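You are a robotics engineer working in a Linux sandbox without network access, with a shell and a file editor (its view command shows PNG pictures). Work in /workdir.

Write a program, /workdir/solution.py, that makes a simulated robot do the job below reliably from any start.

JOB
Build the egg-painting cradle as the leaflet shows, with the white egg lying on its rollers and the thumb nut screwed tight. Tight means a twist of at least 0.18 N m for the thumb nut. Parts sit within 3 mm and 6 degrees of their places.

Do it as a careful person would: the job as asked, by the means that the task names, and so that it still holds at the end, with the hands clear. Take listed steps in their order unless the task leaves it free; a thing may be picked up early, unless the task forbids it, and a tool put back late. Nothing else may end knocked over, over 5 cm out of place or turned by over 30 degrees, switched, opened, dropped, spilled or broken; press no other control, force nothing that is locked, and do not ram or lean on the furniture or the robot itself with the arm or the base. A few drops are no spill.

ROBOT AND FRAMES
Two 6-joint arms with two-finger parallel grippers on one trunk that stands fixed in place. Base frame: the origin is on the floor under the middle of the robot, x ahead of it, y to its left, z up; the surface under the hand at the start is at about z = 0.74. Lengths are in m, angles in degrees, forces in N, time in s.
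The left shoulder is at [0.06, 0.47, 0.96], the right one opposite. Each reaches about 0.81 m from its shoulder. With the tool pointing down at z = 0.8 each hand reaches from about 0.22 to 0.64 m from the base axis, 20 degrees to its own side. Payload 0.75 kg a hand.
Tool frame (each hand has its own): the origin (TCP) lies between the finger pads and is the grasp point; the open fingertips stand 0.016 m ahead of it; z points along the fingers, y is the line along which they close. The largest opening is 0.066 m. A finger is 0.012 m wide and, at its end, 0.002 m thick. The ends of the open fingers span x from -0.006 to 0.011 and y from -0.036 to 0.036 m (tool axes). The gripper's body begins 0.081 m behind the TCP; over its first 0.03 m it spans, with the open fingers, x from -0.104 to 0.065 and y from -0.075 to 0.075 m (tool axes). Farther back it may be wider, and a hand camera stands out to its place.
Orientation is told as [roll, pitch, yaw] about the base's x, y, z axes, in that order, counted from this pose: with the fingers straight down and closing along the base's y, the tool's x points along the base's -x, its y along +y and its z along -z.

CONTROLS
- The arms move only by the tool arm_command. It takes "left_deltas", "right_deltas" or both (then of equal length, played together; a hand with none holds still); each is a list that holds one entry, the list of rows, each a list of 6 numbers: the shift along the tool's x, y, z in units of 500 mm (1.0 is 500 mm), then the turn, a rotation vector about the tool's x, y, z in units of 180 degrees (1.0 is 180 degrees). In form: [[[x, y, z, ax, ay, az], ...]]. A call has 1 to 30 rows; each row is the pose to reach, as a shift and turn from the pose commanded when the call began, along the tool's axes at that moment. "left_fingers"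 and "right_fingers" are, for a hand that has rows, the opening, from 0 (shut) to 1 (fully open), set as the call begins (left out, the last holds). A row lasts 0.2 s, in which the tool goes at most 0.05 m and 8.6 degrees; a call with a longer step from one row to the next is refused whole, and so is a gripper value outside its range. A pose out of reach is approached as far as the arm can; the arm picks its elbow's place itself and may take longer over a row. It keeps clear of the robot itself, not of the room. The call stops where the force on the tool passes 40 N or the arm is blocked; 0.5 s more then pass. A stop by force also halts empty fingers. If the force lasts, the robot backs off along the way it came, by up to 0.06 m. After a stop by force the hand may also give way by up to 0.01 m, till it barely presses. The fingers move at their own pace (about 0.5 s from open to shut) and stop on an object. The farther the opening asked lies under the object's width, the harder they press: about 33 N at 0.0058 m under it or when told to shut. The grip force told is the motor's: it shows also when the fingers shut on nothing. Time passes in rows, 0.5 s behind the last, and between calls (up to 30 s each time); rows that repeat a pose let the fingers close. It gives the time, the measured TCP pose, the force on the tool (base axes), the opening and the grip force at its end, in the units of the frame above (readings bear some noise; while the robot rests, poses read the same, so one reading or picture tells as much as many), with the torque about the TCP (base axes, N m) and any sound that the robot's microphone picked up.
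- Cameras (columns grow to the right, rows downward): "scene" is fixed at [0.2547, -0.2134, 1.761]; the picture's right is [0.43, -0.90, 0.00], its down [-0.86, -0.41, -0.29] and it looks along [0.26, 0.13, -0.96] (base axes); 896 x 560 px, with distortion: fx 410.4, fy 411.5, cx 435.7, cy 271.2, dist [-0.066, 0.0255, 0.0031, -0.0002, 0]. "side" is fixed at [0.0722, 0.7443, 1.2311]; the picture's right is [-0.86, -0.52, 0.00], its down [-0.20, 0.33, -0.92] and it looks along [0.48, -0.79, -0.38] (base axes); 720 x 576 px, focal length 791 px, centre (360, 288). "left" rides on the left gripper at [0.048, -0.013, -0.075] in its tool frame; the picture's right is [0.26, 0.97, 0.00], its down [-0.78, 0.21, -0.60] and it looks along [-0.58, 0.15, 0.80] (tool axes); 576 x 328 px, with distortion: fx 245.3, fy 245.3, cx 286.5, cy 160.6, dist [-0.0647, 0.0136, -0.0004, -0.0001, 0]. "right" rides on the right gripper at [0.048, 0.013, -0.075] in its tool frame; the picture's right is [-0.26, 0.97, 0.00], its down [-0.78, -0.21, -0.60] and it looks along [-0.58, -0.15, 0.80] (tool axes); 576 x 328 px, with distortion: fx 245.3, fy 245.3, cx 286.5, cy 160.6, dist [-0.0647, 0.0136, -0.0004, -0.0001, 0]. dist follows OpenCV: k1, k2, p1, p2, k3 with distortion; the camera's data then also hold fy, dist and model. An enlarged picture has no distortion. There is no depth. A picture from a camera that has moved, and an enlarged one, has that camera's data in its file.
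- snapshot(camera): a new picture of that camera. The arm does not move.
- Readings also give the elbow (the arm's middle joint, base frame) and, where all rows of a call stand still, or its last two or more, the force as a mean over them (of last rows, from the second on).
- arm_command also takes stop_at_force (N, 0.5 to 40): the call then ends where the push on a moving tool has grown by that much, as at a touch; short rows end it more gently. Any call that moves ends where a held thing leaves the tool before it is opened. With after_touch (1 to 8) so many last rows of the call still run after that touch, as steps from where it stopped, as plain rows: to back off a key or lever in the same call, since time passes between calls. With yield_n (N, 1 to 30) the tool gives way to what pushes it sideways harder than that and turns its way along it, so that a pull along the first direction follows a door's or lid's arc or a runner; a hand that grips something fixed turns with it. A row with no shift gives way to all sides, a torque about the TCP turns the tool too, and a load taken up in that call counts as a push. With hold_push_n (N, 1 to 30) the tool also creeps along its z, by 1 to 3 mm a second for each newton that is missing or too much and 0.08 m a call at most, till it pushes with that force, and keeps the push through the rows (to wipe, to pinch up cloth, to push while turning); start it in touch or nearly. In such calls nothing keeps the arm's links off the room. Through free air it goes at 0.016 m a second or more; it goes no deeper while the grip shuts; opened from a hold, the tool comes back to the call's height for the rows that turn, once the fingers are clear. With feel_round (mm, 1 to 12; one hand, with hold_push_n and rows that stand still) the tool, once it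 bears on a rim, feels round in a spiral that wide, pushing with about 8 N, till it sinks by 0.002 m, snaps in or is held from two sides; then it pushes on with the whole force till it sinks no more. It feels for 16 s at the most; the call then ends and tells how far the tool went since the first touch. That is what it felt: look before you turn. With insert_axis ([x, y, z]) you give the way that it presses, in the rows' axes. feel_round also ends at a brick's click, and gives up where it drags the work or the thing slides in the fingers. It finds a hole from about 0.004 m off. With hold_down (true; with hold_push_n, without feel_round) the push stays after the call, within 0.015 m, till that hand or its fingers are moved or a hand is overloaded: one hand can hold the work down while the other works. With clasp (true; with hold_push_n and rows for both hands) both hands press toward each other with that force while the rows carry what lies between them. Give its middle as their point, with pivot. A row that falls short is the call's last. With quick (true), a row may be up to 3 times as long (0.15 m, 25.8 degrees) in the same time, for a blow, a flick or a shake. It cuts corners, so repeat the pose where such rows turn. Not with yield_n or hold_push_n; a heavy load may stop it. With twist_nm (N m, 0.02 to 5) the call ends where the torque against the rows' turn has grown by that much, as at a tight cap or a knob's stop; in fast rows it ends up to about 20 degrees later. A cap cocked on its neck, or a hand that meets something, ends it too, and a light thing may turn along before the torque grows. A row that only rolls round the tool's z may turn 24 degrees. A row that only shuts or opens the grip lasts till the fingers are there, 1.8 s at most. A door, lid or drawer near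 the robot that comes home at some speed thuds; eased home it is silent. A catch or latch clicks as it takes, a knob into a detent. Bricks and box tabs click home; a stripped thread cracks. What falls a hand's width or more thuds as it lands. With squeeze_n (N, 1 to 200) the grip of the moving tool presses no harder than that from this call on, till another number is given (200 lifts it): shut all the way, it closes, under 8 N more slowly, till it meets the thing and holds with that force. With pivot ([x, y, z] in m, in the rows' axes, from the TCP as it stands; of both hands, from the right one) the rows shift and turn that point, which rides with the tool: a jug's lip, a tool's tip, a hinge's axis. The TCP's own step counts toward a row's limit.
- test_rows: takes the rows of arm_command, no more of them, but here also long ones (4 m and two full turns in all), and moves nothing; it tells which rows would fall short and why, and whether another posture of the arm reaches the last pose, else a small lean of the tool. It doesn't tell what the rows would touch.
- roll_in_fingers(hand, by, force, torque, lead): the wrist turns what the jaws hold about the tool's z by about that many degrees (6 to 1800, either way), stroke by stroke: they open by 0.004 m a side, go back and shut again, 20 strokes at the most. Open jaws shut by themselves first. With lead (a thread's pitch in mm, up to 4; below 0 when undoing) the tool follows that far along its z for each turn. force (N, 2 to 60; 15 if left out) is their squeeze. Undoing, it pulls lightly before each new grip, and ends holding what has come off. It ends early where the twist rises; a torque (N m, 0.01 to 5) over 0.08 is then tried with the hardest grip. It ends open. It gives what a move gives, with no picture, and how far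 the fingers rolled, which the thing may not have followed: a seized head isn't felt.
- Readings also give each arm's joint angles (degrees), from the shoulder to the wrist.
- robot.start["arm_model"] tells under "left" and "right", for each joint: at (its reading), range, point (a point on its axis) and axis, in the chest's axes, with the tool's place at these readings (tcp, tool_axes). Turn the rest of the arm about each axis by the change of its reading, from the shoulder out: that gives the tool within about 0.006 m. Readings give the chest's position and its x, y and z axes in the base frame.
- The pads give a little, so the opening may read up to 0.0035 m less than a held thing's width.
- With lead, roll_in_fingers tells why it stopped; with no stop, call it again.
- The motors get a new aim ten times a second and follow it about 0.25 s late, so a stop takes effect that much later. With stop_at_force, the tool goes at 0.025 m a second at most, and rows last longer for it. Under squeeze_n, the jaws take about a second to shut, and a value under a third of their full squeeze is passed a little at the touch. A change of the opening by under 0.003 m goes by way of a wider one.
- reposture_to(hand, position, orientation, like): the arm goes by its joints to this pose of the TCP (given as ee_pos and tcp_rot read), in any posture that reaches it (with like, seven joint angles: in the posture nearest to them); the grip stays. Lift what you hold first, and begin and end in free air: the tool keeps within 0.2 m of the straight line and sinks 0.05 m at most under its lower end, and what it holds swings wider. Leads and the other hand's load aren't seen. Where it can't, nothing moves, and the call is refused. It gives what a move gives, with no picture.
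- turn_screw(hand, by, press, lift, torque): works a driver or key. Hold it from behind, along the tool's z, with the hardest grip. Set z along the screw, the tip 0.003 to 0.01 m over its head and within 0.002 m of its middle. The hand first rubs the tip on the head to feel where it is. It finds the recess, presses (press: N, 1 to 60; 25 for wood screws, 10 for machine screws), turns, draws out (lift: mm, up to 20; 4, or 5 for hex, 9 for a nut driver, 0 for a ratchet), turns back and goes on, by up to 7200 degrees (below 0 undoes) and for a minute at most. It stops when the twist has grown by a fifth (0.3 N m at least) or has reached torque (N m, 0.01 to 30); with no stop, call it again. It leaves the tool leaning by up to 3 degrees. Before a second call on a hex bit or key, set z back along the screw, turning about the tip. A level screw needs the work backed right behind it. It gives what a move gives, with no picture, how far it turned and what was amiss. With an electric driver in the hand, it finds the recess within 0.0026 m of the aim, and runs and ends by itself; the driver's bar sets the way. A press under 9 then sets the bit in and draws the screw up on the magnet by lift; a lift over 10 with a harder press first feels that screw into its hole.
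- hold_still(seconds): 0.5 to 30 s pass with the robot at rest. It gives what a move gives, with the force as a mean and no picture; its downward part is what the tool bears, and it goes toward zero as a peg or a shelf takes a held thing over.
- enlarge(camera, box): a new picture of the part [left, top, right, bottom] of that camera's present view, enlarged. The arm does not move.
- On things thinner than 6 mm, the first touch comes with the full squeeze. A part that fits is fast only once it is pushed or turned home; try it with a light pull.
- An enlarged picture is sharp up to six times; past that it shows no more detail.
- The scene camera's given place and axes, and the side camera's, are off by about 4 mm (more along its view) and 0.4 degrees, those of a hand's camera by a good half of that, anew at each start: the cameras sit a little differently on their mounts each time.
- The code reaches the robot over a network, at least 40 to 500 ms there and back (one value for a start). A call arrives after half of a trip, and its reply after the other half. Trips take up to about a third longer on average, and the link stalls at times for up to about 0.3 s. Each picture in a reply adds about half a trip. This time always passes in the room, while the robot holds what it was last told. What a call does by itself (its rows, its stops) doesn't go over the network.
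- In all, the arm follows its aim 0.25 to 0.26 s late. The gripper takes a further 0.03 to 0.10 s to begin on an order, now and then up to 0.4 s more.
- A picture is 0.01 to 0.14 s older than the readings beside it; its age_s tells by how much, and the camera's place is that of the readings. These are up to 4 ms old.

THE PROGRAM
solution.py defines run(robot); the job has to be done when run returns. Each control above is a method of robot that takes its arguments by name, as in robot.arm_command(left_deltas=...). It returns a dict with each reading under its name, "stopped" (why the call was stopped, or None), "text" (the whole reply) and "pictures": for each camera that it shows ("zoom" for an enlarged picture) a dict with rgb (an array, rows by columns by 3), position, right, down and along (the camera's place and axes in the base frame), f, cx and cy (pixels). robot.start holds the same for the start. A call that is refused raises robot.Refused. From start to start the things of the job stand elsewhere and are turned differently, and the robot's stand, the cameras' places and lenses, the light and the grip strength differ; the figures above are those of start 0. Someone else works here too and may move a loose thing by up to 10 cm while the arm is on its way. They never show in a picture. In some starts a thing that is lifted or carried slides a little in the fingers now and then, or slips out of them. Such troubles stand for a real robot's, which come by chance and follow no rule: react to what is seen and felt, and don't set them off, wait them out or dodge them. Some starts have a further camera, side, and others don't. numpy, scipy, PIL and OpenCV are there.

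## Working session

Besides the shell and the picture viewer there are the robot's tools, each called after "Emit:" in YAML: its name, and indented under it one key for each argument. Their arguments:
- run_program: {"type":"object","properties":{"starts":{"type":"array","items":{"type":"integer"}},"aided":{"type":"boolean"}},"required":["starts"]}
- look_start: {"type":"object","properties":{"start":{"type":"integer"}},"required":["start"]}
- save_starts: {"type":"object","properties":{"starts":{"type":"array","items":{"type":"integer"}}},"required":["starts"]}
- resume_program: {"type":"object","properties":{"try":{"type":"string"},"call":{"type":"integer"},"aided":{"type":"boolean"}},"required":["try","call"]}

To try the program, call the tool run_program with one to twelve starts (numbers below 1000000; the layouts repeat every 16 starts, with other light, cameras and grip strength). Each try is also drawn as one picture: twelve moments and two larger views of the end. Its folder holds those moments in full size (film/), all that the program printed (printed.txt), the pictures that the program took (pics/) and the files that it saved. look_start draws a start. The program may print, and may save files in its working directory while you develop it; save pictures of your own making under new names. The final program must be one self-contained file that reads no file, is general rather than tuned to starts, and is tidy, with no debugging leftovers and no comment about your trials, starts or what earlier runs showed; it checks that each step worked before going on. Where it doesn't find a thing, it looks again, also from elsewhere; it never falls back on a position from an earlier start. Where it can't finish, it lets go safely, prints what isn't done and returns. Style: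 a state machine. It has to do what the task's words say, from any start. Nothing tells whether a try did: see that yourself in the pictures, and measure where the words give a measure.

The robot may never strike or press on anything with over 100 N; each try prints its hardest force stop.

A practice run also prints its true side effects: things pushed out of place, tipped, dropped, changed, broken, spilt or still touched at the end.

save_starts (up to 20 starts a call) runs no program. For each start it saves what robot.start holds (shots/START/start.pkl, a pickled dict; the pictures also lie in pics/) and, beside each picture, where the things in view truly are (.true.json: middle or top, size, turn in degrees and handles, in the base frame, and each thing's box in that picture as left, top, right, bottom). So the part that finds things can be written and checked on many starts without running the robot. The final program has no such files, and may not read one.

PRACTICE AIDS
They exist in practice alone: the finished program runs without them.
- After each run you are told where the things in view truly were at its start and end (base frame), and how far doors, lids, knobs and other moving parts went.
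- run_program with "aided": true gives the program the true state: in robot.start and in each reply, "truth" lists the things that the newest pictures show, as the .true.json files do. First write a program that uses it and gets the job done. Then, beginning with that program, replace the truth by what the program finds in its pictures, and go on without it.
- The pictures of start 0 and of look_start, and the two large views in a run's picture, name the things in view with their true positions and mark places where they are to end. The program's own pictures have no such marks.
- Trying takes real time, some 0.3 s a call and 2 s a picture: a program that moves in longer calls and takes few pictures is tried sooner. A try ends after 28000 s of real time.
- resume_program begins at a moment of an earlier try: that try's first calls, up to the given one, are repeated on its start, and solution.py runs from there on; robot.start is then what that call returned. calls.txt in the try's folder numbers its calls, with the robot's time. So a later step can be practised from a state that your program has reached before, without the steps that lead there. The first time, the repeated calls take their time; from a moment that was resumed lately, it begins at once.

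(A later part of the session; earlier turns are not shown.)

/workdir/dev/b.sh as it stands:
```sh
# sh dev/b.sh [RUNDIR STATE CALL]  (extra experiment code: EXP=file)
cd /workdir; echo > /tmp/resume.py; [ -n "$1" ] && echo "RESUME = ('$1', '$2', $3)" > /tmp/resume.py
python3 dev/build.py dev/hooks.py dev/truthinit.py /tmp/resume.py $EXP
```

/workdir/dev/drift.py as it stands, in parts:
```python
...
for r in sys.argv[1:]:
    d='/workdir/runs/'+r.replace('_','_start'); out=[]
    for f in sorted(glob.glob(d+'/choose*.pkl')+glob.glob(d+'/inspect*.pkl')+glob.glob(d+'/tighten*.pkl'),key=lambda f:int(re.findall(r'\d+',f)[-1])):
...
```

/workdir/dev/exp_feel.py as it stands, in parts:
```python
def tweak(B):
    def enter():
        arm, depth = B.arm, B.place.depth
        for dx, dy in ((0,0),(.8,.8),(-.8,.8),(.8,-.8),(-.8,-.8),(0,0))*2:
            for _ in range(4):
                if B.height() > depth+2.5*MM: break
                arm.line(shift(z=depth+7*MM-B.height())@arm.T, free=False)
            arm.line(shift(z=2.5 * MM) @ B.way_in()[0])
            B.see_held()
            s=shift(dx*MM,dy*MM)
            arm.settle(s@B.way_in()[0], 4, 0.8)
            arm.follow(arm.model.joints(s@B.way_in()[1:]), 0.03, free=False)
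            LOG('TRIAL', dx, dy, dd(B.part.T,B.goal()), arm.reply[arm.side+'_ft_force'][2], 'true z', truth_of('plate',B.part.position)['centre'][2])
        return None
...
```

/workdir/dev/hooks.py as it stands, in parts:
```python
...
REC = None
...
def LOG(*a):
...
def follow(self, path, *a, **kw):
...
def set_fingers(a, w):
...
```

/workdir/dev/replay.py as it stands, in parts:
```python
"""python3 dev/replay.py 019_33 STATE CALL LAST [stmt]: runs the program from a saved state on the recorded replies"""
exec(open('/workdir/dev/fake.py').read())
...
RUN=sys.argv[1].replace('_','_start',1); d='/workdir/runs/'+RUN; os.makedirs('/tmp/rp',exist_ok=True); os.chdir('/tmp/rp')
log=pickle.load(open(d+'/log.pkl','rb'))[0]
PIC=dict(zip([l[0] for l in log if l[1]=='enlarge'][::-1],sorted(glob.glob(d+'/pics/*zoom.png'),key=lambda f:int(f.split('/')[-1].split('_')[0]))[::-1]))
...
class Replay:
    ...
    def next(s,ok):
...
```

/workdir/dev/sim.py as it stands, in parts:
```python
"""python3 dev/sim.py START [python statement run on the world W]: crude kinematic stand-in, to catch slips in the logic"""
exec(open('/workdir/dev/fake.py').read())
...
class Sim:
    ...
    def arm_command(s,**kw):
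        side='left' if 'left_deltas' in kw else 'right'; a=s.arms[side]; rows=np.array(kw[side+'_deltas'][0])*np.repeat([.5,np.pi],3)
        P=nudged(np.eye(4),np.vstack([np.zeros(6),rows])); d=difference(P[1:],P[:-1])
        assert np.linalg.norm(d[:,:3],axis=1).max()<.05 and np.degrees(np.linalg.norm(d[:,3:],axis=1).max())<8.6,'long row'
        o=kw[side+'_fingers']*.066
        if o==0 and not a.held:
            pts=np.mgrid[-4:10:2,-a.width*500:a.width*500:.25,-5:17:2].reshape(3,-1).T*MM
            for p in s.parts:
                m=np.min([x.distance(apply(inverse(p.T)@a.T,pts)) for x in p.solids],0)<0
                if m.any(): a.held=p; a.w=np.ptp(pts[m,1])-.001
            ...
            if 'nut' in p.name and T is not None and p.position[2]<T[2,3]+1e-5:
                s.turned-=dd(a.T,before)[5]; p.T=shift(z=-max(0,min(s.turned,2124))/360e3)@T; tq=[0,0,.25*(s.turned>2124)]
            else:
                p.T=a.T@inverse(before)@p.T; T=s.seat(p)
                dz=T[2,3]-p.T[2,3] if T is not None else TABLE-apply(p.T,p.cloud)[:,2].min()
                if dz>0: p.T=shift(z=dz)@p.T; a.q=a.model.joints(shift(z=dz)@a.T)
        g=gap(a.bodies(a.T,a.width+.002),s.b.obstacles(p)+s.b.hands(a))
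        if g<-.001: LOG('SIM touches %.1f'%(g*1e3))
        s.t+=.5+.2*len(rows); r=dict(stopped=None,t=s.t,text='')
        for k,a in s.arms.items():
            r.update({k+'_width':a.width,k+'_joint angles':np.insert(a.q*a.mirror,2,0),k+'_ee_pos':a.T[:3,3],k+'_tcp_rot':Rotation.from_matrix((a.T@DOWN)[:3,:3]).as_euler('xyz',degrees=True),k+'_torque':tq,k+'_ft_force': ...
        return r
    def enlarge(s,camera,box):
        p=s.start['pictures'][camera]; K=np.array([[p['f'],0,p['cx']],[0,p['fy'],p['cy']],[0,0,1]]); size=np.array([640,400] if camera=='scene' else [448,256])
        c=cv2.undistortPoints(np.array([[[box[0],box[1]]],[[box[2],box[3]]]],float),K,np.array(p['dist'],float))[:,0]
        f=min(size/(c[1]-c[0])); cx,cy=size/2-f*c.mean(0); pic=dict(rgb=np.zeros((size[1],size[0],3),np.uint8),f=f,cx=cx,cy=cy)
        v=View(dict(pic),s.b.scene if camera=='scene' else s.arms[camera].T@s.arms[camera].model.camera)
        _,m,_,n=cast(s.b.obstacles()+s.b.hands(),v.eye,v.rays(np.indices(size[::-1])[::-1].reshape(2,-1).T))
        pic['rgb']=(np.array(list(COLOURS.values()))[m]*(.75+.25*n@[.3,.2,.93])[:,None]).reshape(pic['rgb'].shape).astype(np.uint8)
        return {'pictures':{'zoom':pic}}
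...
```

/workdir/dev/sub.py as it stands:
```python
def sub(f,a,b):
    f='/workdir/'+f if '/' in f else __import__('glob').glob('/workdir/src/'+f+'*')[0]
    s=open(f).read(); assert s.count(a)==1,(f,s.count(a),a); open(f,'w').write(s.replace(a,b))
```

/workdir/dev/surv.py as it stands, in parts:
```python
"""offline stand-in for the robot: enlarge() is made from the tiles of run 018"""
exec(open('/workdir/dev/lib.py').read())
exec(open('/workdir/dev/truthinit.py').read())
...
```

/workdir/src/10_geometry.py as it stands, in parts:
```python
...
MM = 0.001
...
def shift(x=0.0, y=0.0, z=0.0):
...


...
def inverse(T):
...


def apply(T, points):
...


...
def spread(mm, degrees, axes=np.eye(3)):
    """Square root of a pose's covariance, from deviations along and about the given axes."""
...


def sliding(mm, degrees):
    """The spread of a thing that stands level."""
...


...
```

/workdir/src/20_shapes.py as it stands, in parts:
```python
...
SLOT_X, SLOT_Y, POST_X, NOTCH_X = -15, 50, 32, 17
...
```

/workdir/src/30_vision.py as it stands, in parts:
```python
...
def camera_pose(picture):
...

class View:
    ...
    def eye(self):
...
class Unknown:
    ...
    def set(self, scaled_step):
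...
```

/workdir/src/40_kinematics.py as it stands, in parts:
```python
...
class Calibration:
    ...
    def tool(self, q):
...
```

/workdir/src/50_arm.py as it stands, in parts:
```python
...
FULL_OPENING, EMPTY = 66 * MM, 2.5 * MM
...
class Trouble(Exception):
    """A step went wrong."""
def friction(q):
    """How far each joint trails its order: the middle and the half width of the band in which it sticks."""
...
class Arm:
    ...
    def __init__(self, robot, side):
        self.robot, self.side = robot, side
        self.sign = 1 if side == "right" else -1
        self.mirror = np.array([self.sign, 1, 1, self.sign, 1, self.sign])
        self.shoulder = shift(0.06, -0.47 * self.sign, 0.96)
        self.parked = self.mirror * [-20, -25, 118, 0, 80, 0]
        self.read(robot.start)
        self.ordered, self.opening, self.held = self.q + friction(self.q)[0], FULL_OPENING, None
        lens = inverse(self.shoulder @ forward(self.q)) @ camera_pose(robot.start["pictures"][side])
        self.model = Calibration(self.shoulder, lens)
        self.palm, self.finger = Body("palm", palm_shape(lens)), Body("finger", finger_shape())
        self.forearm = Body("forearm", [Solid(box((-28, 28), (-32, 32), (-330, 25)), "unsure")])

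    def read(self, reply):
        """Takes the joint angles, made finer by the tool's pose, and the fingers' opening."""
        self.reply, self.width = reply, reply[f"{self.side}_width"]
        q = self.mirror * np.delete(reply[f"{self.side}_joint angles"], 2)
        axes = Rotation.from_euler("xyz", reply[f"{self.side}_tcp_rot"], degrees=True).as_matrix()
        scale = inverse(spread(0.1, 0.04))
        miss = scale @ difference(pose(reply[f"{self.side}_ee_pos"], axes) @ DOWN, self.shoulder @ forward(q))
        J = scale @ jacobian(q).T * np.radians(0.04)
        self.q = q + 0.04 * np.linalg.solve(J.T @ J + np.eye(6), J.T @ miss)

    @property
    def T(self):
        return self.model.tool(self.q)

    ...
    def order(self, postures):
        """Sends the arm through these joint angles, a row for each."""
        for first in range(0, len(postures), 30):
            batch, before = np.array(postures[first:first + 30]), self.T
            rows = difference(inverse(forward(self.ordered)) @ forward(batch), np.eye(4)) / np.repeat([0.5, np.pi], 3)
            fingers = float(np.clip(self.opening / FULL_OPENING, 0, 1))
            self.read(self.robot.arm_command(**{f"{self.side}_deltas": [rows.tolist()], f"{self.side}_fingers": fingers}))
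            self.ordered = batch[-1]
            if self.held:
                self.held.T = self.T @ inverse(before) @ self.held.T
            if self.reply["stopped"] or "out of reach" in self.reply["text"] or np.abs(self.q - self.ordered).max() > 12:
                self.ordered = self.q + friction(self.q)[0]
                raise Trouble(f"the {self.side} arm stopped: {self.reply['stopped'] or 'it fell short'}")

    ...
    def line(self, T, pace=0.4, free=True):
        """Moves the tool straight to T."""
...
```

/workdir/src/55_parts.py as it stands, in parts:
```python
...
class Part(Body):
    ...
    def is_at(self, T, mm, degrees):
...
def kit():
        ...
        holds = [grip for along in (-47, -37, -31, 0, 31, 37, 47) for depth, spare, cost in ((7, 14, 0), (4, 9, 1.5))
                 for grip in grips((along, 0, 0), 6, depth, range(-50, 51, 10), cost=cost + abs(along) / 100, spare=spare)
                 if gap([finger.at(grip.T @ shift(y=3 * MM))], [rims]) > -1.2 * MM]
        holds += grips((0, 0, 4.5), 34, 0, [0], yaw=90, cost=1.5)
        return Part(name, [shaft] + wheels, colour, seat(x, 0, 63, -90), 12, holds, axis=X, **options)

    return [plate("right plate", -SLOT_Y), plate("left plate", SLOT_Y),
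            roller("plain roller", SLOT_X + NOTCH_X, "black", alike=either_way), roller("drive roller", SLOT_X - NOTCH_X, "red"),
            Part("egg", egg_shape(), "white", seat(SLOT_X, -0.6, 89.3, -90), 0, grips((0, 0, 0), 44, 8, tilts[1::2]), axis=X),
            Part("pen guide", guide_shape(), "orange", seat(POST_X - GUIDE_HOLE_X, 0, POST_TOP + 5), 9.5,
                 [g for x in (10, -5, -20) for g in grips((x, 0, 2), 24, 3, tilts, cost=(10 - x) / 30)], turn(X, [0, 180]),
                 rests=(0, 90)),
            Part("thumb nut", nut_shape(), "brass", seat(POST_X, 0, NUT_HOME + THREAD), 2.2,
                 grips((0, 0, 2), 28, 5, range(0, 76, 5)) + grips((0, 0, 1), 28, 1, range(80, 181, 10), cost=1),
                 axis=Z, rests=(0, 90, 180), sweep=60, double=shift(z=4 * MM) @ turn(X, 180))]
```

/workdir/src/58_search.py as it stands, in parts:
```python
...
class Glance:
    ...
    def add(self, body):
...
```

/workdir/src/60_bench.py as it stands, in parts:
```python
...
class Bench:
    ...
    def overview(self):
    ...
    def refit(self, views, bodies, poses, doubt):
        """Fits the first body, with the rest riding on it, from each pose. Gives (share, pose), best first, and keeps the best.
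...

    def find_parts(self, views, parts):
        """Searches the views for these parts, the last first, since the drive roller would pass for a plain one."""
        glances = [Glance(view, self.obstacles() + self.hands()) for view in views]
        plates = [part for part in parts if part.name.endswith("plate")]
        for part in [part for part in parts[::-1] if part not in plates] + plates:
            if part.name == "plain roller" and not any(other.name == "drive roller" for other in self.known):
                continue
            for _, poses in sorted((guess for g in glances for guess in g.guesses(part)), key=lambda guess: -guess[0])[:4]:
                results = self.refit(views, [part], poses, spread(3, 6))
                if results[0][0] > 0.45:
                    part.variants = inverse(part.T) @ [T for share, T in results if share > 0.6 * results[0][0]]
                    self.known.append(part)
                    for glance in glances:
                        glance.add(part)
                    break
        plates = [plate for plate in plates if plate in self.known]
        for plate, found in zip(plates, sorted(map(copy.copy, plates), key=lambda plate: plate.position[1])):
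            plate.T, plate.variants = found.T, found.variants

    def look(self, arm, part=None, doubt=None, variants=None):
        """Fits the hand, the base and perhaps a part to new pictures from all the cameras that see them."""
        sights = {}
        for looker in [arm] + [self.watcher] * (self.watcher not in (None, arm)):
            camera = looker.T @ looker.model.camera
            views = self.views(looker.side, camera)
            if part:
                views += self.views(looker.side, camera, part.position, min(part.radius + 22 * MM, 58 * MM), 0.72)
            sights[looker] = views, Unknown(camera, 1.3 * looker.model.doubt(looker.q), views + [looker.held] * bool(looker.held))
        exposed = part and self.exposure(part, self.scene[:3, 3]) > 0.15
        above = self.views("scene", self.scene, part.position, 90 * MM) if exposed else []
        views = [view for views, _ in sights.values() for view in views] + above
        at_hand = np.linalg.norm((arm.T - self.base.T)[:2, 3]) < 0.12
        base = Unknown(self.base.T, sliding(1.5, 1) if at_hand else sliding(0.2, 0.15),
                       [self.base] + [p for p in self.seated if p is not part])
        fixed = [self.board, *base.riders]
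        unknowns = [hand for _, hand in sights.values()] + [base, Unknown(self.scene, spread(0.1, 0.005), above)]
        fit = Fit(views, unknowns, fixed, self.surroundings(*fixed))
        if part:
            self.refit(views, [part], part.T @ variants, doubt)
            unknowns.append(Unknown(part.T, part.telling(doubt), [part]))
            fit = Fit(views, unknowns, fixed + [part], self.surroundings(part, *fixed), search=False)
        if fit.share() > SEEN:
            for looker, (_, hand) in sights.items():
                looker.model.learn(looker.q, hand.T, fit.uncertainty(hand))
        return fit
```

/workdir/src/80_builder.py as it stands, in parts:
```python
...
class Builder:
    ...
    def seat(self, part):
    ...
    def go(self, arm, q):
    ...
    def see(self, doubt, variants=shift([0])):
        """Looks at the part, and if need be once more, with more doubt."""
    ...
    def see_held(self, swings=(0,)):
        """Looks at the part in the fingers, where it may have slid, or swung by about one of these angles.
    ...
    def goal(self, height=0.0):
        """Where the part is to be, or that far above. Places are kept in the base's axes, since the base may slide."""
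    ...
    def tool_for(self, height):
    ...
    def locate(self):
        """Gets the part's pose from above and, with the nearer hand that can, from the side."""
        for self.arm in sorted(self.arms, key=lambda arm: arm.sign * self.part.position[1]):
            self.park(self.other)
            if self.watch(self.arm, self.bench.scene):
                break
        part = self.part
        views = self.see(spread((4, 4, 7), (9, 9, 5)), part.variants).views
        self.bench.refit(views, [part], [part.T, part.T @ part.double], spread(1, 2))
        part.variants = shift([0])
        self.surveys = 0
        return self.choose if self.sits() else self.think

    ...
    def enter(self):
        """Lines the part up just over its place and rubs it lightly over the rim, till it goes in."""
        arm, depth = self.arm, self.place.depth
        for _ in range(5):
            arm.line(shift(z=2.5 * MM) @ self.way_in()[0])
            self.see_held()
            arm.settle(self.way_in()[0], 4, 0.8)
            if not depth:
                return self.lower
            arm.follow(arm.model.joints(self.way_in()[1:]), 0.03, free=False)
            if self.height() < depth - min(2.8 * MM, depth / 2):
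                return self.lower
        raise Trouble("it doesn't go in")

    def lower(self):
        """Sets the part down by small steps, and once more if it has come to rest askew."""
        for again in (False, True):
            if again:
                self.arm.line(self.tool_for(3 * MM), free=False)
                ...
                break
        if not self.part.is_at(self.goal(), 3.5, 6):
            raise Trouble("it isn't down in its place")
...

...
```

```bash
cd /workdir
cat > /tmp/e.py <<'EOF'
exec(open('/workdir/dev/sub.py').read())
sub('55','rests=(0, 90, 180), sweep=60','rests=(0, 34, 90, 180), sweep=60')
sub('55','seat(SLOT_X, -0.6, 89.3, -90)','seat(SLOT_X, 0, 89.3, -90)')
sub('50','''        self.read(robot.start)
        self.ordered, self.opening, self.held = self.q + friction(self.q)[0], FULL_OPENING, None
''','''        self.opening, self.held = FULL_OPENING, None
        self.read(robot.start)
        self.ordered = self.q + friction(self.q)[0]
''')
sub('50','''        self.q = q + 0.04 * np.linalg.solve(J.T @ J + np.eye(6), J.T @ miss)
''','''        q = q + 0.04 * np.linalg.solve(J.T @ J + np.eye(6), J.T @ miss)
        if self.held:
            self.held.T = self.model.tool(q) @ inverse(self.T) @ self.held.T
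        self.q = q
''')
sub('50','''            batch, before = np.array(postures[first:first + 30]), self.T
''','''            batch = np.array(postures[first:first + 30])
''')
sub('50','''            if self.held:
                self.held.T = self.T @ inverse(before) @ self.held.T
''','')
sub('60','''        sights = {}
        for looker''','''        readings, sights = self.robot.hold_still(seconds=0.5), {}
        for each in self.arms:
            each.read(readings)
        for looker''')
sub('60','''    def find_parts(self''','''    def follow_board(self):
        """The board is loose too, and takes the cradle along when it slides."""
        self.refit(self.overview(), [self.board, self.base] + self.seated, [self.board.T], sliding(2, 0.5))

    def find_parts(self''')
sub('80','''        part = self.part
        views = self.see(spread((4, 4, 7)''','''        part = self.part
        self.bench.follow_board()
        views = self.see(spread((4, 4, 7)''')
a=open('/workdir/src/80_builder.py').read(); i=a.index('            if self.height() < depth - min(2.8'); j=a.index('        if not self.part.is_at(self.goal(), 3.5, 6):')
a=a[:i]+'''            if 3 * MM < self.height() < depth - 2.8 * MM:
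                arm.line(shift(z=1 * MM - self.height()) @ arm.T, 0.1, free=False)
            if self.height() < 0.6 * depth:
                return self.lower
        raise Trouble("it doesn't go in")

    def lower(self):
        """Rights the part and sets it down, and once more if it has come to rest askew."""
        for _ in range(2):
            for height, low_enough in ((1, 0.7), (-2, 1.5), (-3, 0)):
                self.arm.line(self.tool_for(height * MM), 0.15, free=False)
                if self.height() < low_enough * MM:
                    break
            self.see_held()
            if self.part.is_at(self.goal(min(self.height(), 2 * MM)), 1.8, 5):
                break
'''+a[j:]
open('/workdir/src/80_builder.py','w').write(a)
sub('dev/sim.py','''        s.t+=.5+.2*len(rows); r=dict(stopped=None,t=s.t,text='')
''','''        return s.hold_still(.5+.2*len(rows),tq)
    def hold_still(s,seconds,tq=[0,0,0]):
        s.t+=seconds; r=dict(stopped=None,t=s.t,text='')
''')
sub('dev/replay.py','''    def enlarge(''','''    def hold_still(s,seconds):
        if any(l[1]=='hold_still' for l in log): return s.next(lambda l:l[1]=='hold_still')
        REC.n-=1; return dict([l[3] for l in log[:s.n] if l[1]=='arm_command'][-1])
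    def enlarge(''')
EOF
python3 /tmp/e.py
cat > dev/exp_drop.py <<'EOF'
def tweak(B):
    rng=np.random.default_rng(int(abs(B.robot.start['left_ee_pos'][0])*1e5)+int(B.robot.start['pictures']['scene']['rgb'].sum())%1000); done=set(); go=B.go
    def drop_go(arm,q):
        if arm.held and arm.held not in done and any(k in arm.held.name for k in DROP):
            done.add(arm.held); f=rng.choice([0.02,0.25,0.5,0.75]); held=arm.held
            path=np.array([arm.q]+list(B.planner.path(arm,q))); mid=path[1]+(path[2]-path[1])*f if len(path)>2 else path[0]+(path[1]-path[0])*f
            arm.follow(list(path[1:2]) * (len(path)>2)+[mid],0.8)
            arm.set_fingers(arm.width+12*MM); B.robot.hold_still(seconds=1); LOG('DROPPED',held.name,f,held.position*1e3)
            arm.line(shift(z=0.03)@arm.T); arm.set_fingers(0)
            raise Trouble('dropped on purpose')
        go(arm,q)
    B.go=drop_go
    B.steady=B.leave
DROP=('plate','roller','egg','guide','nut')
EOF
EXP=dev/exp_drop.py sh dev/b.sh; OPENBLAS_NUM_THREADS=1 timeout 100 python3 dev/sim.py 3 2>&1 | tail -5; tail -3 /tmp/sim3/log.txt | cut -c1-100
```

```text
266 346 STATE locate egg cpu 101 wall 99
268 354 move right dq [-0. -0.  0.  0. -0. -0.] err [ 0.  0. -0.] F [0, 0, 0] w 14.5
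269 357 move left dq [-0. -0.  0.  0.  0. -0.] err [-0. -0. -0.] F [0, 0, 0] w 66.0
```

Emit:
run_program:
  starts: [74,77,78,79,68,70]
  aided: true

```text
start 74: the program ran to its end; ended at 596 s after 271 calls; force stops 5, the hardest at 40 N; side effects: none; picture: runs/025_start74/film.png
truly, at the start (base frame, m): bearing plate middle [0.54, 0.245, 0.777], turned -90.0 degrees; bearing plate middle [0.54, 0.185, 0.777], turned -90.0 degrees; plain roller middle [0.575, -0.16, 0.763], turned -90.0 degrees; drive roller middle [0.469, -0.275, 0.753], turned 147.0 degrees; wooden egg middle [0.298, 0.094, 0.762], turned -8.0 degrees; pen guide middle [0.435, -0.13, 0.751], turned -90.0 degrees; thumb nut middle [0.316, -0.045, 0.747], turned 101.0 degrees; cradle base middle [0.482, 0.03, 0.815], turned -90.0 degrees; project board middle [0.49, 0.03, 0.754], turned -90.0 degrees
truly, at the end (base frame, m): bearing plate middle [0.637, 0.091, 0.772], turned -104.0 degrees; bearing plate middle [0.475, -0.02, 0.784], turned 90.0 degrees; plain roller middle [0.575, -0.16, 0.763], turned -90.0 degrees; drive roller middle [0.465, -0.28, 0.753], turned 147.0 degrees; wooden egg middle [0.298, 0.094, 0.762], turned -8.0 degrees; pen guide middle [0.435, -0.13, 0.751], turned -90.0 degrees; thumb nut middle [0.316, -0.045, 0.747], turned 101.0 degrees; egg-shaped soap middle [0.42, 0.69, 0.749], turned -170.0 degrees
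right plate: the right arm stopped: stopped in row 7 (right hand): the force on the tool passed its limit at 40 N (the readings are from after the stop); the commanded pose is now the measured one
right plate: dropped on purpose
right plate: the right arm stopped: stopped in row 5 (right hand): the force on the tool passed its limit at 40 N (the readings are from after the stop); the commanded pose is now the measured one
left plate: dropped on purpose
left plate: the right arm stopped: stopped in row 6 (right hand): the force on the tool passed its limit at 40 N (the readings are from after the stop); the commanded pose is now the measured one
left plate: the right arm stopped: stopped in row 15 (right hand): the arm was blocked; the commanded pose is now the measured one
left plate: no hand can get at it
left plate: the right arm stopped: stopped in row 6 (right hand): the force on the tool passed its limit at 40 N (the readings are from after the stop); the commanded pose is now the measured one
left plate: the right arm stopped: stopped in row 15 (right hand): the arm was blocked (hand on something outside); the commanded pose is now the measured one
left plate: the right arm stopped: stopped in row 6 (right hand): the force on the tool passed its limit at 40 N (the readings are from after the stop); the commanded pose is now the measured one
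left plate: no hand can get at it
Not done: the left plate isn't in its place; the plain roller isn't in its place; the drive roller isn't in its place; the egg isn't in its place; the pen guide isn't in its place; the thumb nut isn't in its place; the thumb nut isn't tight

start 77: the program ran to its end; ended at 574 s after 316 calls; force stops 0; side effects: none; picture: runs/025_start77/film.png
truly, at the start (base frame, m): bearing plate middle [0.59, 0.245, 0.777], turned -90.0 degrees; bearing plate middle [0.59, 0.185, 0.777], turned -90.0 degrees; plain roller middle [0.564, -0.278, 0.751], turned 99.0 degrees; drive roller middle [0.377, -0.036, 0.753], turned 4.0 degrees; wooden egg middle [0.67, 0.365, 0.762], turned -65.0 degrees; pen guide middle [0.485, -0.13, 0.751], turned -90.0 degrees; thumb nut middle [0.311, -0.093, 0.747], turned -55.0 degrees; egg-shaped soap middle [0.47, 0.69, 0.749], turned -170.0 degrees; cradle base middle [0.533, 0.03, 0.815], turned -90.0 degrees
truly, at the end (base frame, m): bearing plate middle [0.525, -0.021, 0.784], turned -90.0 degrees; bearing plate middle [0.648, 0.083, 0.778], turned -87.0 degrees; plain roller middle [0.564, -0.278, 0.751], turned 99.0 degrees; drive roller middle [0.377, -0.038, 0.753], turned 4.0 degrees; wooden egg middle [0.67, 0.365, 0.762], turned -65.0 degrees; pen guide middle [0.485, -0.13, 0.751], turned -90.0 degrees; thumb nut middle [0.311, -0.093, 0.747], turned -55.0 degrees; egg-shaped soap middle [0.47, 0.69, 0.749], turned -170.0 degrees
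right plate: dropped on purpose
left plate: the right arm stopped: stopped in row 15 (right hand): the arm was blocked; the commanded pose is now the measured one
left plate: the right arm stopped: stopped in row 14 (right hand): the arm was blocked (forearm on something outside); the commanded pose is now the measured one
left plate: no hand can get at it
left plate: no hand can get at it
left plate: it isn't where it was
left plate: it isn't where it was
left plate: it isn't where it was
left plate: no hand can get at it
Not done: the left plate isn't in its place; the plain roller isn't in its place; the drive roller isn't in its place; the egg isn't in its place; the pen guide isn't in its place; the thumb nut isn't in its place; the thumb nut isn't tight

start 78: the program ran to its end; ended at 1554 s after 869 calls; force stops 0; side effects: none; picture: runs/025_start78/film.png
truly, at the start (base frame, m): bearing plate middle [0.54, 0.195, 0.777], turned -90.0 degrees; bearing plate middle [0.54, 0.135, 0.777], turned -90.0 degrees; plain roller middle [0.447, -0.298, 0.755], turned -81.0 degrees; drive roller middle [0.351, -0.085, 0.753], turned -64.0 degrees; wooden egg middle [0.593, 0.305, 0.762], turned 112.0 degrees; pen guide middle [0.435, -0.18, 0.751], turned -90.0 degrees; thumb nut middle [0.272, -0.023, 0.747], turned -48.0 degrees; cradle base middle [0.483, -0.02, 0.815], turned -90.0 degrees; project board middle [0.49, -0.02, 0.754], turned -90.0 degrees
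truly, at the end (base frame, m): bearing plate middle [0.474, -0.07, 0.784], turned -90.0 degrees; bearing plate middle [0.474, 0.03, 0.784], turned 90.0 degrees; plain roller middle [0.491, -0.019, 0.804], turned 91.0 degrees; drive roller middle [0.457, -0.026, 0.804], turned -90.0 degrees; wooden egg middle [0.474, -0.02, 0.83], turned -92.0 degrees; pen guide middle [0.478, -0.13, 0.751], turned -91.0 degrees; thumb nut middle [0.272, -0.023, 0.747], turned -48.0 degrees; egg-shaped soap middle [0.42, 0.64, 0.749], turned -170.0 degrees
right plate: dropped on purpose
left plate: it isn't where it was
left plate: it isn't to be found
left plate: it isn't where it was
left plate: it isn't to be found
left plate: it isn't to be found
left plate: it isn't to be found
left plate: dropped on purpose
plain roller: dropped on purpose
drive roller: dropped on purpose
egg: dropped on purpose
pen guide: dropped on purpose
pen guide: no hand can get at it
pen guide: no hand can get at it
pen guide: no hand can get at it
pen guide: no hand can get at it
pen guide: no hand can get at it
Not done: the pen guide isn't in its place; the thumb nut isn't in its place; the thumb nut isn't tight

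start 79: the program ran to its end; ended at 384 s after 128 calls; force stops 0; side effects: none; picture: runs/025_start79/film.png
truly, at the start (base frame, m): bearing plate middle [0.59, 0.195, 0.777], turned -90.0 degrees; bearing plate middle [0.59, 0.135, 0.777], turned -90.0 degrees; plain roller middle [0.525, -0.301, 0.755], turned -57.0 degrees; drive roller middle [0.398, -0.151, 0.751], turned 89.0 degrees; wooden egg middle [0.363, 0.007, 0.762], turned 165.0 degrees; pen guide middle [0.485, -0.18, 0.751], turned -90.0 degrees; thumb nut middle [0.406, -0.289, 0.747], turned 97.0 degrees; cradle base middle [0.533, -0.02, 0.815], turned -90.0 degrees; project board middle [0.54, -0.02, 0.754], turned -90.0 degrees
truly, at the end (base frame, m): bearing plate middle [0.589, 0.195, 0.777], turned -90.0 degrees; bearing plate middle [0.387, 0.08, 0.747], turned -148.0 degrees; plain roller middle [0.525, -0.301, 0.755], turned -57.0 degrees; drive roller middle [0.398, -0.151, 0.751], turned 89.0 degrees; wooden egg middle [0.363, 0.007, 0.762], turned 165.0 degrees; pen guide middle [0.485, -0.18, 0.751], turned -90.0 degrees; thumb nut middle [0.406, -0.289, 0.747], turned 97.0 degrees; egg-shaped soap middle [0.47, 0.64, 0.749], turned -170.0 degrees
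right plate: dropped on purpose
right plate: no hand can get at it
right plate: no hand can get at it
right plate: no hand can get at it
right plate: no hand can get at it
Not done: the right plate isn't in its place; the left plate isn't in its place; the plain roller isn't in its place; the drive roller isn't in its place; the egg isn't in its place; the pen guide isn't in its place; the thumb nut isn't in its place; the thumb nut isn't tight

start 68: the program ran to its end; ended at 336 s after 139 calls; force stops 0; side effects: none; picture: runs/025_start68/film.png
truly, at the start (base frame, m): bearing plate middle [0.59, 0.245, 0.777], turned -90.0 degrees; bearing plate middle [0.59, 0.185, 0.777], turned -90.0 degrees; plain roller middle [0.625, -0.16, 0.763], turned -90.0 degrees; drive roller middle [0.527, -0.244, 0.757], turned 98.0 degrees; wooden egg middle [0.42, 0.337, 0.762], turned -44.0 degrees; pen guide middle [0.485, -0.13, 0.751], turned -90.0 degrees; thumb nut middle [0.425, -0.294, 0.747], turned 1.0 degrees; cradle base middle [0.533, 0.03, 0.815], turned -90.0 degrees; project board middle [0.54, 0.03, 0.754], turned -90.0 degrees
truly, at the end (base frame, m): bearing plate middle [0.59, 0.245, 0.777], turned -90.0 degrees; bearing plate middle [0.674, 0.081, 0.773], turned -92.0 degrees; plain roller middle [0.625, -0.16, 0.763], turned -90.0 degrees; drive roller middle [0.527, -0.244, 0.757], turned 98.0 degrees; wooden egg middle [0.42, 0.337, 0.762], turned -44.0 degrees; pen guide middle [0.485, -0.13, 0.751], turned -90.0 degrees; thumb nut middle [0.425, -0.294, 0.747], turned 1.0 degrees; egg-shaped soap middle [0.47, 0.69, 0.749], turned -170.0 degrees
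right plate: dropped on purpose
right plate: no hand can get at it
right plate: no hand can get at it
right plate: no hand can get at it
right plate: no hand can get at it
right plate: no hand can get at it
Not done: the right plate isn't in its place; the left plate isn't in its place; the plain roller isn't in its place; the drive roller isn't in its place; the egg isn't in its place; the pen guide isn't in its place; the thumb nut isn't in its place; the thumb nut isn't tight

start 70: the program ran to its end; ended at 352 s after 157 calls; force stops 1, the hardest at 40 N; side effects: none; picture: runs/025_start70/film.png
truly, at the start (base frame, m): bearing plate middle [0.54, 0.145, 0.777], turned -90.0 degrees; bearing plate middle [0.54, 0.085, 0.777], turned -90.0 degrees; plain roller middle [0.575, -0.26, 0.763], turned -90.0 degrees; drive roller middle [0.523, -0.268, 0.763], turned -90.0 degrees; wooden egg middle [0.373, 0.042, 0.768], turned 85.0 degrees; pen guide middle [0.435, -0.23, 0.751], turned -90.0 degrees; thumb nut middle [0.402, -0.364, 0.747], turned 32.0 degrees; cradle base middle [0.482, -0.07, 0.815], turned -90.0 degrees; project board middle [0.49, -0.07, 0.754], turned -90.0 degrees
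truly, at the end (base frame, m): bearing plate middle [0.539, 0.145, 0.777], turned -90.0 degrees; bearing plate middle [0.595, 0.054, 0.778], turned -86.0 degrees; plain roller middle [0.574, -0.26, 0.763], turned -90.0 degrees; drive roller middle [0.523, -0.267, 0.763], turned -90.0 degrees; wooden egg middle [0.372, 0.042, 0.768], turned 85.0 degrees; pen guide middle [0.435, -0.23, 0.751], turned -90.0 degrees; thumb nut middle [0.402, -0.364, 0.747], turned 32.0 degrees; egg-shaped soap middle [0.42, 0.59, 0.749], turned -170.0 degrees
right plate: dropped on purpose
right plate: the right arm stopped: stopped in row 12 (right hand): the arm was blocked; the commanded pose is now the measured one
right plate: the right arm stopped: stopped in row 16 (right hand): the arm was blocked; the commanded pose is now the measured one
right plate: it isn't where it was
right plate: the right arm stopped: stopped in row 14 (right hand): the force on the tool passed its limit at 40 N (the readings are from after the stop); the commanded pose is now the measured one
right plate: the right arm stopped: stopped in row 16 (right hand): the arm was blocked; the commanded pose is now the measured one
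right plate: it isn't where it was
right plate: it isn't where it was
Not done: the right plate isn't in its place; the left plate isn't in its place; the plain roller isn't in its place; the drive roller isn't in its place; the egg isn't in its place; the pen guide isn't in its place; the thumb nut isn't in its place; the thumb nut isn't tight
```

```bash
cd /workdir; for d in runs/025_*; do echo $d; grep -E "DROPPED|plan |STATE look_around" $d/log.txt | sed 's/  */ /g; s/\.[0-9]* / /g' | cut -d' ' -f1,3- | cut -c1-110; done
```

```text
runs/025_start68
54 plan 2 left [ -39 46 93 102 28 -127.] w 8 [ 0 0 -0.57] [-15 -50 43.]
69 DROPPED right plate 0 [600 68 937.17]
runs/025_start70
54 plan 1 left [-49 50 76 60 37 -95.] w 8 [-0 0 -0.71] [-15 50 43.]
68 DROPPED right plate 0 [526 58 843.26]
101 plan 3 left [-46 66 49 52 38 -86.] w 8 [ 0 0 -0.64] [-164 61 29.]
runs/025_start74
59 plan 1 left [-41 41 100 93 31 52.] w 8 [ 0 0 -0.64] [-15 -50 43.]
77 DROPPED right plate 0 [521 18 984.65]
102 plan 3 right [-1 50 85 45 74 19.] w 46 [-0 -0 -0.71] [-15 -50 43.]
161 plan 0 left [-29 38 90 17 38 135.] w 8 [ 0 0 -0.94] [-15 50 43.]
176 DROPPED left plate 0 [505 114 842.47]
192 STATE look_around left plate cpu 82 wall 350
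213 STATE look_around left plate cpu 95 wall 386
252 STATE look_around left plate cpu 142 wall 486
runs/025_start77
54 plan 2 left [ -37 46 91 96 30 -121.] w 8 [ 0 0 -0.57] [-15 -50 43.]
69 DROPPED right plate 0 [598 69 935.26]
88 plan 2 left [ -32 43 100 106 30 -126.] w 8 [ 0 0 -0.57] [-15 -50 43.]
136 STATE look_around left plate cpu 35 wall 212
161 STATE look_around left plate cpu 51 wall 263
212 STATE look_around left plate cpu 88 wall 372
238 STATE look_around left plate cpu 102 wall 409
273 STATE look_around left plate cpu 119 wall 460
runs/025_start78
53 plan 0 left [-40 45 81 39 36 108.] w 8 [-0 0 -0.82] [-15 50 43.]
70 DROPPED right plate 0 [545 128 835.98]
89 plan 0 left [-34 40 89 30 33 119.] w 8 [ 0 0 -0.87] [-15 50 43.]
147 plan 1 right [ 63 62 51 -53 54 -91.] w 8 [-0 0 -0.71] [-15 -50 43.]
208 STATE look_around left plate cpu 56 wall 327
251 STATE look_around left plate cpu 77 wall 389
282 STATE look_around left plate cpu 93 wall 436
308 STATE look_around left plate cpu 108 wall 476
339 STATE look_around left plate cpu 125 wall 523
368 STATE look_around left plate cpu 142 wall 567
399 STATE look_around left plate cpu 158 wall 617
417 plan 1 left [ -38 59 65 77 35 -103.] w 8 [ 0 0 -0.91] [-15 50 43.]
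433 DROPPED left plate 0 [586 82 883.53]
452 plan 3 left [-36 55 66 33 40 116.] w 46 [ 0 0 -0.64] [-15 50 43.]
512 plan 1 right [ 22 32 105 10 41 -88.] w 6 [ 0 0 -1.] [ 2 0 63.]
526 DROPPED plain roller 0 [ 503 -229 872 ]
544 plan 1 right [ 36 37 92 -3 50 121.] w 34 [ 0 0 -1.] [ 2 0 63.]
603 plan 0 right [ 57 44 82 -6 55 -57.] w 6 [ 0 0 -1.] [-32 -0 63.]
618 DROPPED drive roller 0 [386 -55 842.21]
636 plan 0 right [ 55 49 70 -2 60 -55.] w 6 [ 0 0 -1.] [-32 0 63.]
692 plan 1 left [ -22 51 68 20 58 -150.] w 44 [ 0 0 -0.98] [-15 0 89.]
708 DROPPED egg 0 [612 290 888.84]
726 plan 1 left [ 10 43 83 19 46 -64.] w 44 [ 0 0 -0.94] [-15 0 89.]
785 plan 1 right [ 53 36 115 -100 32 -40.] w 24 [ 0 0 -0.71] [ 22 0 131.]
801 DROPPED pen guide 0 [ 481 -129 840.59]
runs/025_start79
54 plan 0 left [-40 51 70 38 36 114.] w 8 [-0 0 -0.82] [-220 164 29.]
73 DROPPED right plate 0 [399 148 847.39]
```

```bash
cd /workdir && cat > dev/stops.py <<'EOF'
exec(open('/workdir/dev/lib.py').read())
import sys,pickle
np.set_printoptions(precision=0,suppress=True)
for r in sys.argv[1:]:
    log=pickle.load(open('/workdir/runs/'+r.replace('_','_start')+'/log.pkl','rb'))[0]
    for k,l in enumerate(log):
        if l[3].get('stopped'):
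            s='left' if 'left_deltas' in l[2] else 'right'; p=[m for m in log[:k] if s+'_ee_pos' in m[3]][-1]
            print(r,l[0],s,'from',np.delete(p[3][s+'_joint angles'],2),'at',np.delete(l[3][s+'_joint angles'],2),l[3][s+'_ee_pos'],'elb',l[3][s+'_elbow'],'F',l[3][s+'_ft_force'],len(l[2][s+'_deltas'][0]),l[3]['stopped'][11:17],l[3]['stopped'][32:75])
EOF
python3 dev/stops.py 025_74 025_77 025_70; ls runs/025_start74/film | head -20
```

```text
025_74 45 right from [-20. -24. 118.   0.  80.   0.] at [-21.  -5. 106.  11.  72. -32.] [0.4032, -0.5602, 1.0118] elb [0.0921, -0.4821, 1.2639] F [8.9, 0.7, 1.0] 17 row 7  he force on the tool passed its limit at 40
025_74 88 right from [-20. -26. 118.  -0.  80.   1.] at [-22.  -8. 105.   9.  82. -13.] [0.3703, -0.5602, 1.0353] elb [0.0751, -0.476, 1.265] F [6.3, -0.5, 2.8] 16 row 5  he force on the tool passed its limit at 40
025_74 187 right from [-20. -25. 118.   0.  80.   0.] at [-21.  -4. 101.  12.  82. -16.] [0.3936, -0.5553, 1.0318] elb [0.0962, -0.4839, 1.2629] F [7.4, -0.7, 2.8] 16 row 6  he force on the tool passed its limit at 40
025_74 209 right from [ 16.  -9. 123.  -0.  76.   6.] at [-18.  28.  86.  26.  61. -81.] [0.5528, -0.5458, 0.8968] elb [0.2429, -0.528, 1.1989] F [5.6, -1.5, -0.4] 18 row 15 the arm was blocked; the commanded pose is 
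025_74 235 right from [-20. -25. 118.  -0.  80.   0.] at [-21.  -8. 108.   9.  74. -27.] [0.385, -0.5632, 1.0172] elb [0.0768, -0.477, 1.2649] F [7.1, -0.5, 2.4] 17 row 6  he force on the tool passed its limit at 40
025_74 242 right from [  5. -25. 118.  -0.  80.   1.] at [-18.  23.  89.  25.  61. -80.] [0.538, -0.5499, 0.9194] elb [0.221, -0.5239, 1.214] F [5.4, -0.9, 0.0] 18 row 15 the arm was blocked (hand on something outs
025_74 247 right from [-20. -25. 118.  -1.  80.   1.] at [-21.  -5. 103.  10.  82. -14.] [0.3823, -0.5578, 1.0303] elb [0.089, -0.481, 1.2641] F [7.7, -0.8, 2.7] 16 row 6  he force on the tool passed its limit at 40
025_77 157 right from [ 14.  -7. 121.   2.  77.  -3.] at [-18.  34.  77.  36.  73. -43.] [0.5698, -0.5135, 0.9009] elb [0.2691, -0.5359, 1.1742] F [5.9, -1.6, -0.2] 18 row 15 the arm was blocked; the commanded pose is 
025_77 178 right from [ 13.  -8. 121.   2.  78.  -3.] at [-18.  33.  77.  35.  73. -42.] [0.5638, -0.5162, 0.9047] elb [0.2649, -0.5359, 1.1771] F [3.8, -2.2, 0.6] 18 row 14 the arm was blocked (forearm on something o
025_70 79 right from [-20. -25. 118.  -0.  80.   0.] at [-32.  24.  82.  28.  78. -44.] [0.4993, -0.6327, 0.9492] elb [0.2112, -0.563, 1.2093] F [6.0, -1.4, 1.4] 16 row 12 the arm was blocked; the commanded pose is 
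025_70 86 right from [  5. -25. 118.  -1.  81.   1.] at [-30.  31.  76.  32.  77. -51.] [0.5324, -0.619, 0.9248] elb [0.239, -0.572, 1.1858] F [4.5, -2.3, -0.8] 19 row 16 the arm was blocked; the commanded pose is 
025_70 114 right from [-20. -25. 118.  -0.  80.   0.] at [-30.  26.  88.  28.  57. -87.] [0.5293, -0.6571, 0.8998] elb [0.2199, -0.5638, 1.203] F [6.9, -2.6, -0.3] 16 row 14 the force on the tool passed its limit at 4
025_70 121 right from [  6. -25. 117.  -0.  81.   1.] at [-29.  34.  73.  34.  78. -52.] [0.5503, -0.615, 0.9225] elb [0.25, -0.575, 1.1761] F [7.1, -3.4, 0.5] 19 row 16 the arm was blocked; the commanded pose is 
00_0s.png
01_38s.png
02_75s.png
03_92s.png
04_122s.png
05_157s.png
06_211s.png
07_271s.png
08_336s.png
09_394s.png
10_492s.png
11_596s.png
```

View /workdir/runs/025_start74/film.png

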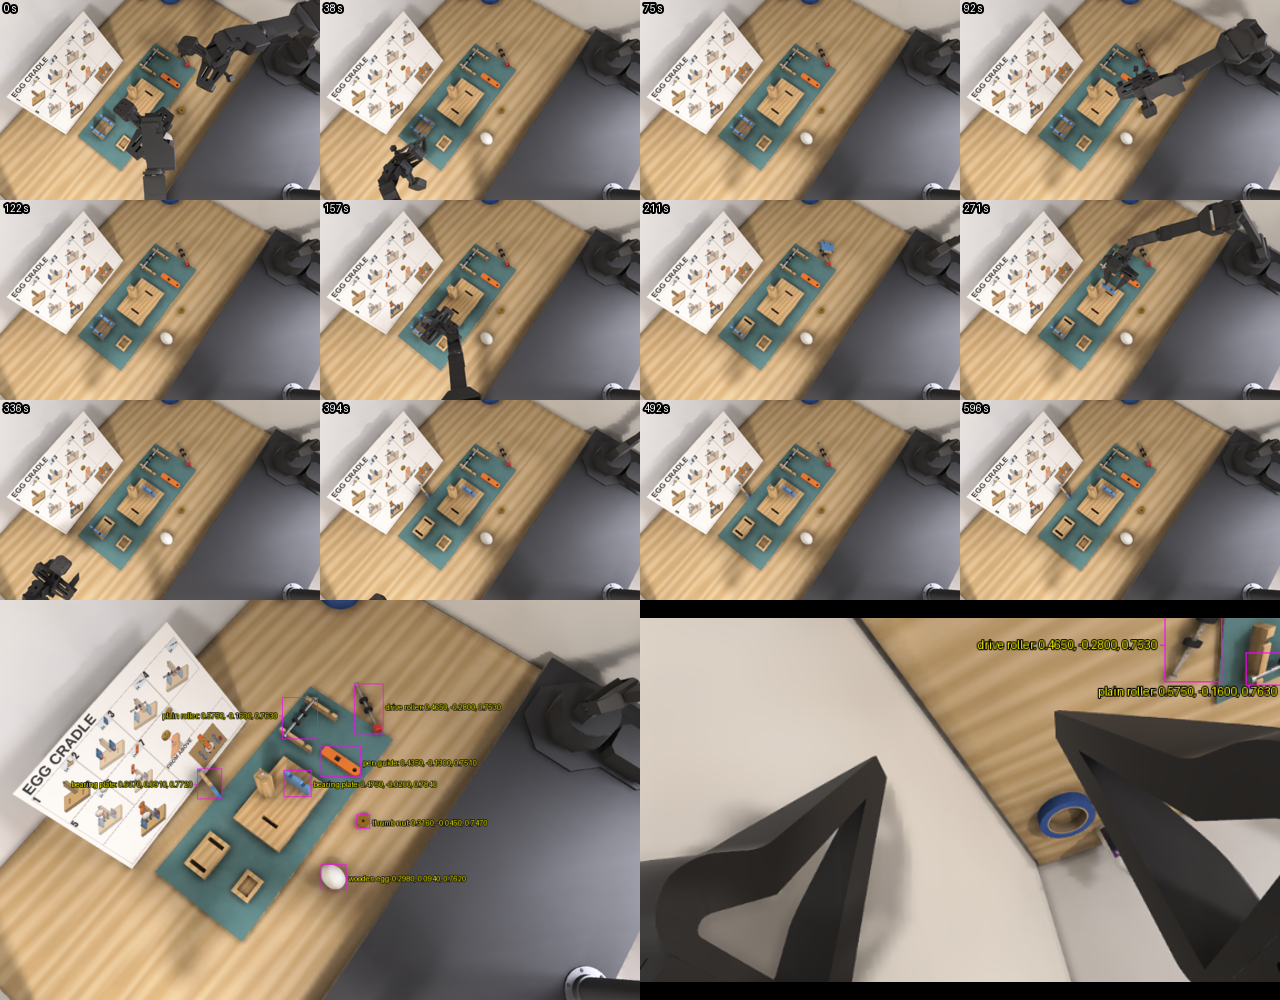

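```bash
cd /workdir && cat > /tmp/ortho.py <<'EOF'
exec(open('/workdir/dev/lib.py').read())
import pickle,sys
ims=[]
for n in (10,6,12,8):
    st=pickle.load(open(f'/workdir/shots/{n}/start.pkl','rb')); p=st['pictures']['scene']; T=camera_pose(p)
    x,y=np.mgrid[1.1:-0.2:-0.0025,1.0:-1.0:-0.003]
    P=apply(inverse(T),np.stack([x,y,0*x+.74],-1)); K=np.array([[p['f'],0,p['cx']],[0,p['fy'],p['cy']],[0,0,1]])
    uv=cv2.projectPoints(P.reshape(-1,3),np.zeros(3),np.zeros(3),K,np.array(p['dist'],float))[0].reshape(*x.shape,2).astype(np.float32)
    im=cv2.remap(p['rgb'][...,::-1].copy(),uv,None,cv2.INTER_LINEAR)
    for yy in (-.7,-.6,.6,.7): c=int((1-yy)/.003); im[::4,c]=(0,0,255)
    for xx in (.2,.8,.9): r=int((1.1-xx)/.0025); im[r,::4]=(0,0,255)
    ims.append(im); print(n,np.round(T[:3,3],2), 'side' in st['pictures'] and st['pictures']['side']['position'])
cv2.imwrite('/tmp/m.png',np.vstack([np.hstack(ims[:2]),np.hstack(ims[2:])]))
EOF
python3 /tmp/ortho.py
```

```text
10 [ 0.14 -0.1   1.8 ] [0.13 0.82 1.12]
6 [0.25 0.14 1.7 ] [0.14 0.61 1.22]
12 [0.19 0.48 1.94] [0.09 1.97 1.2 ]
8 [ 0.64 -0.06  1.77] [0.11 0.73 1.14]
```

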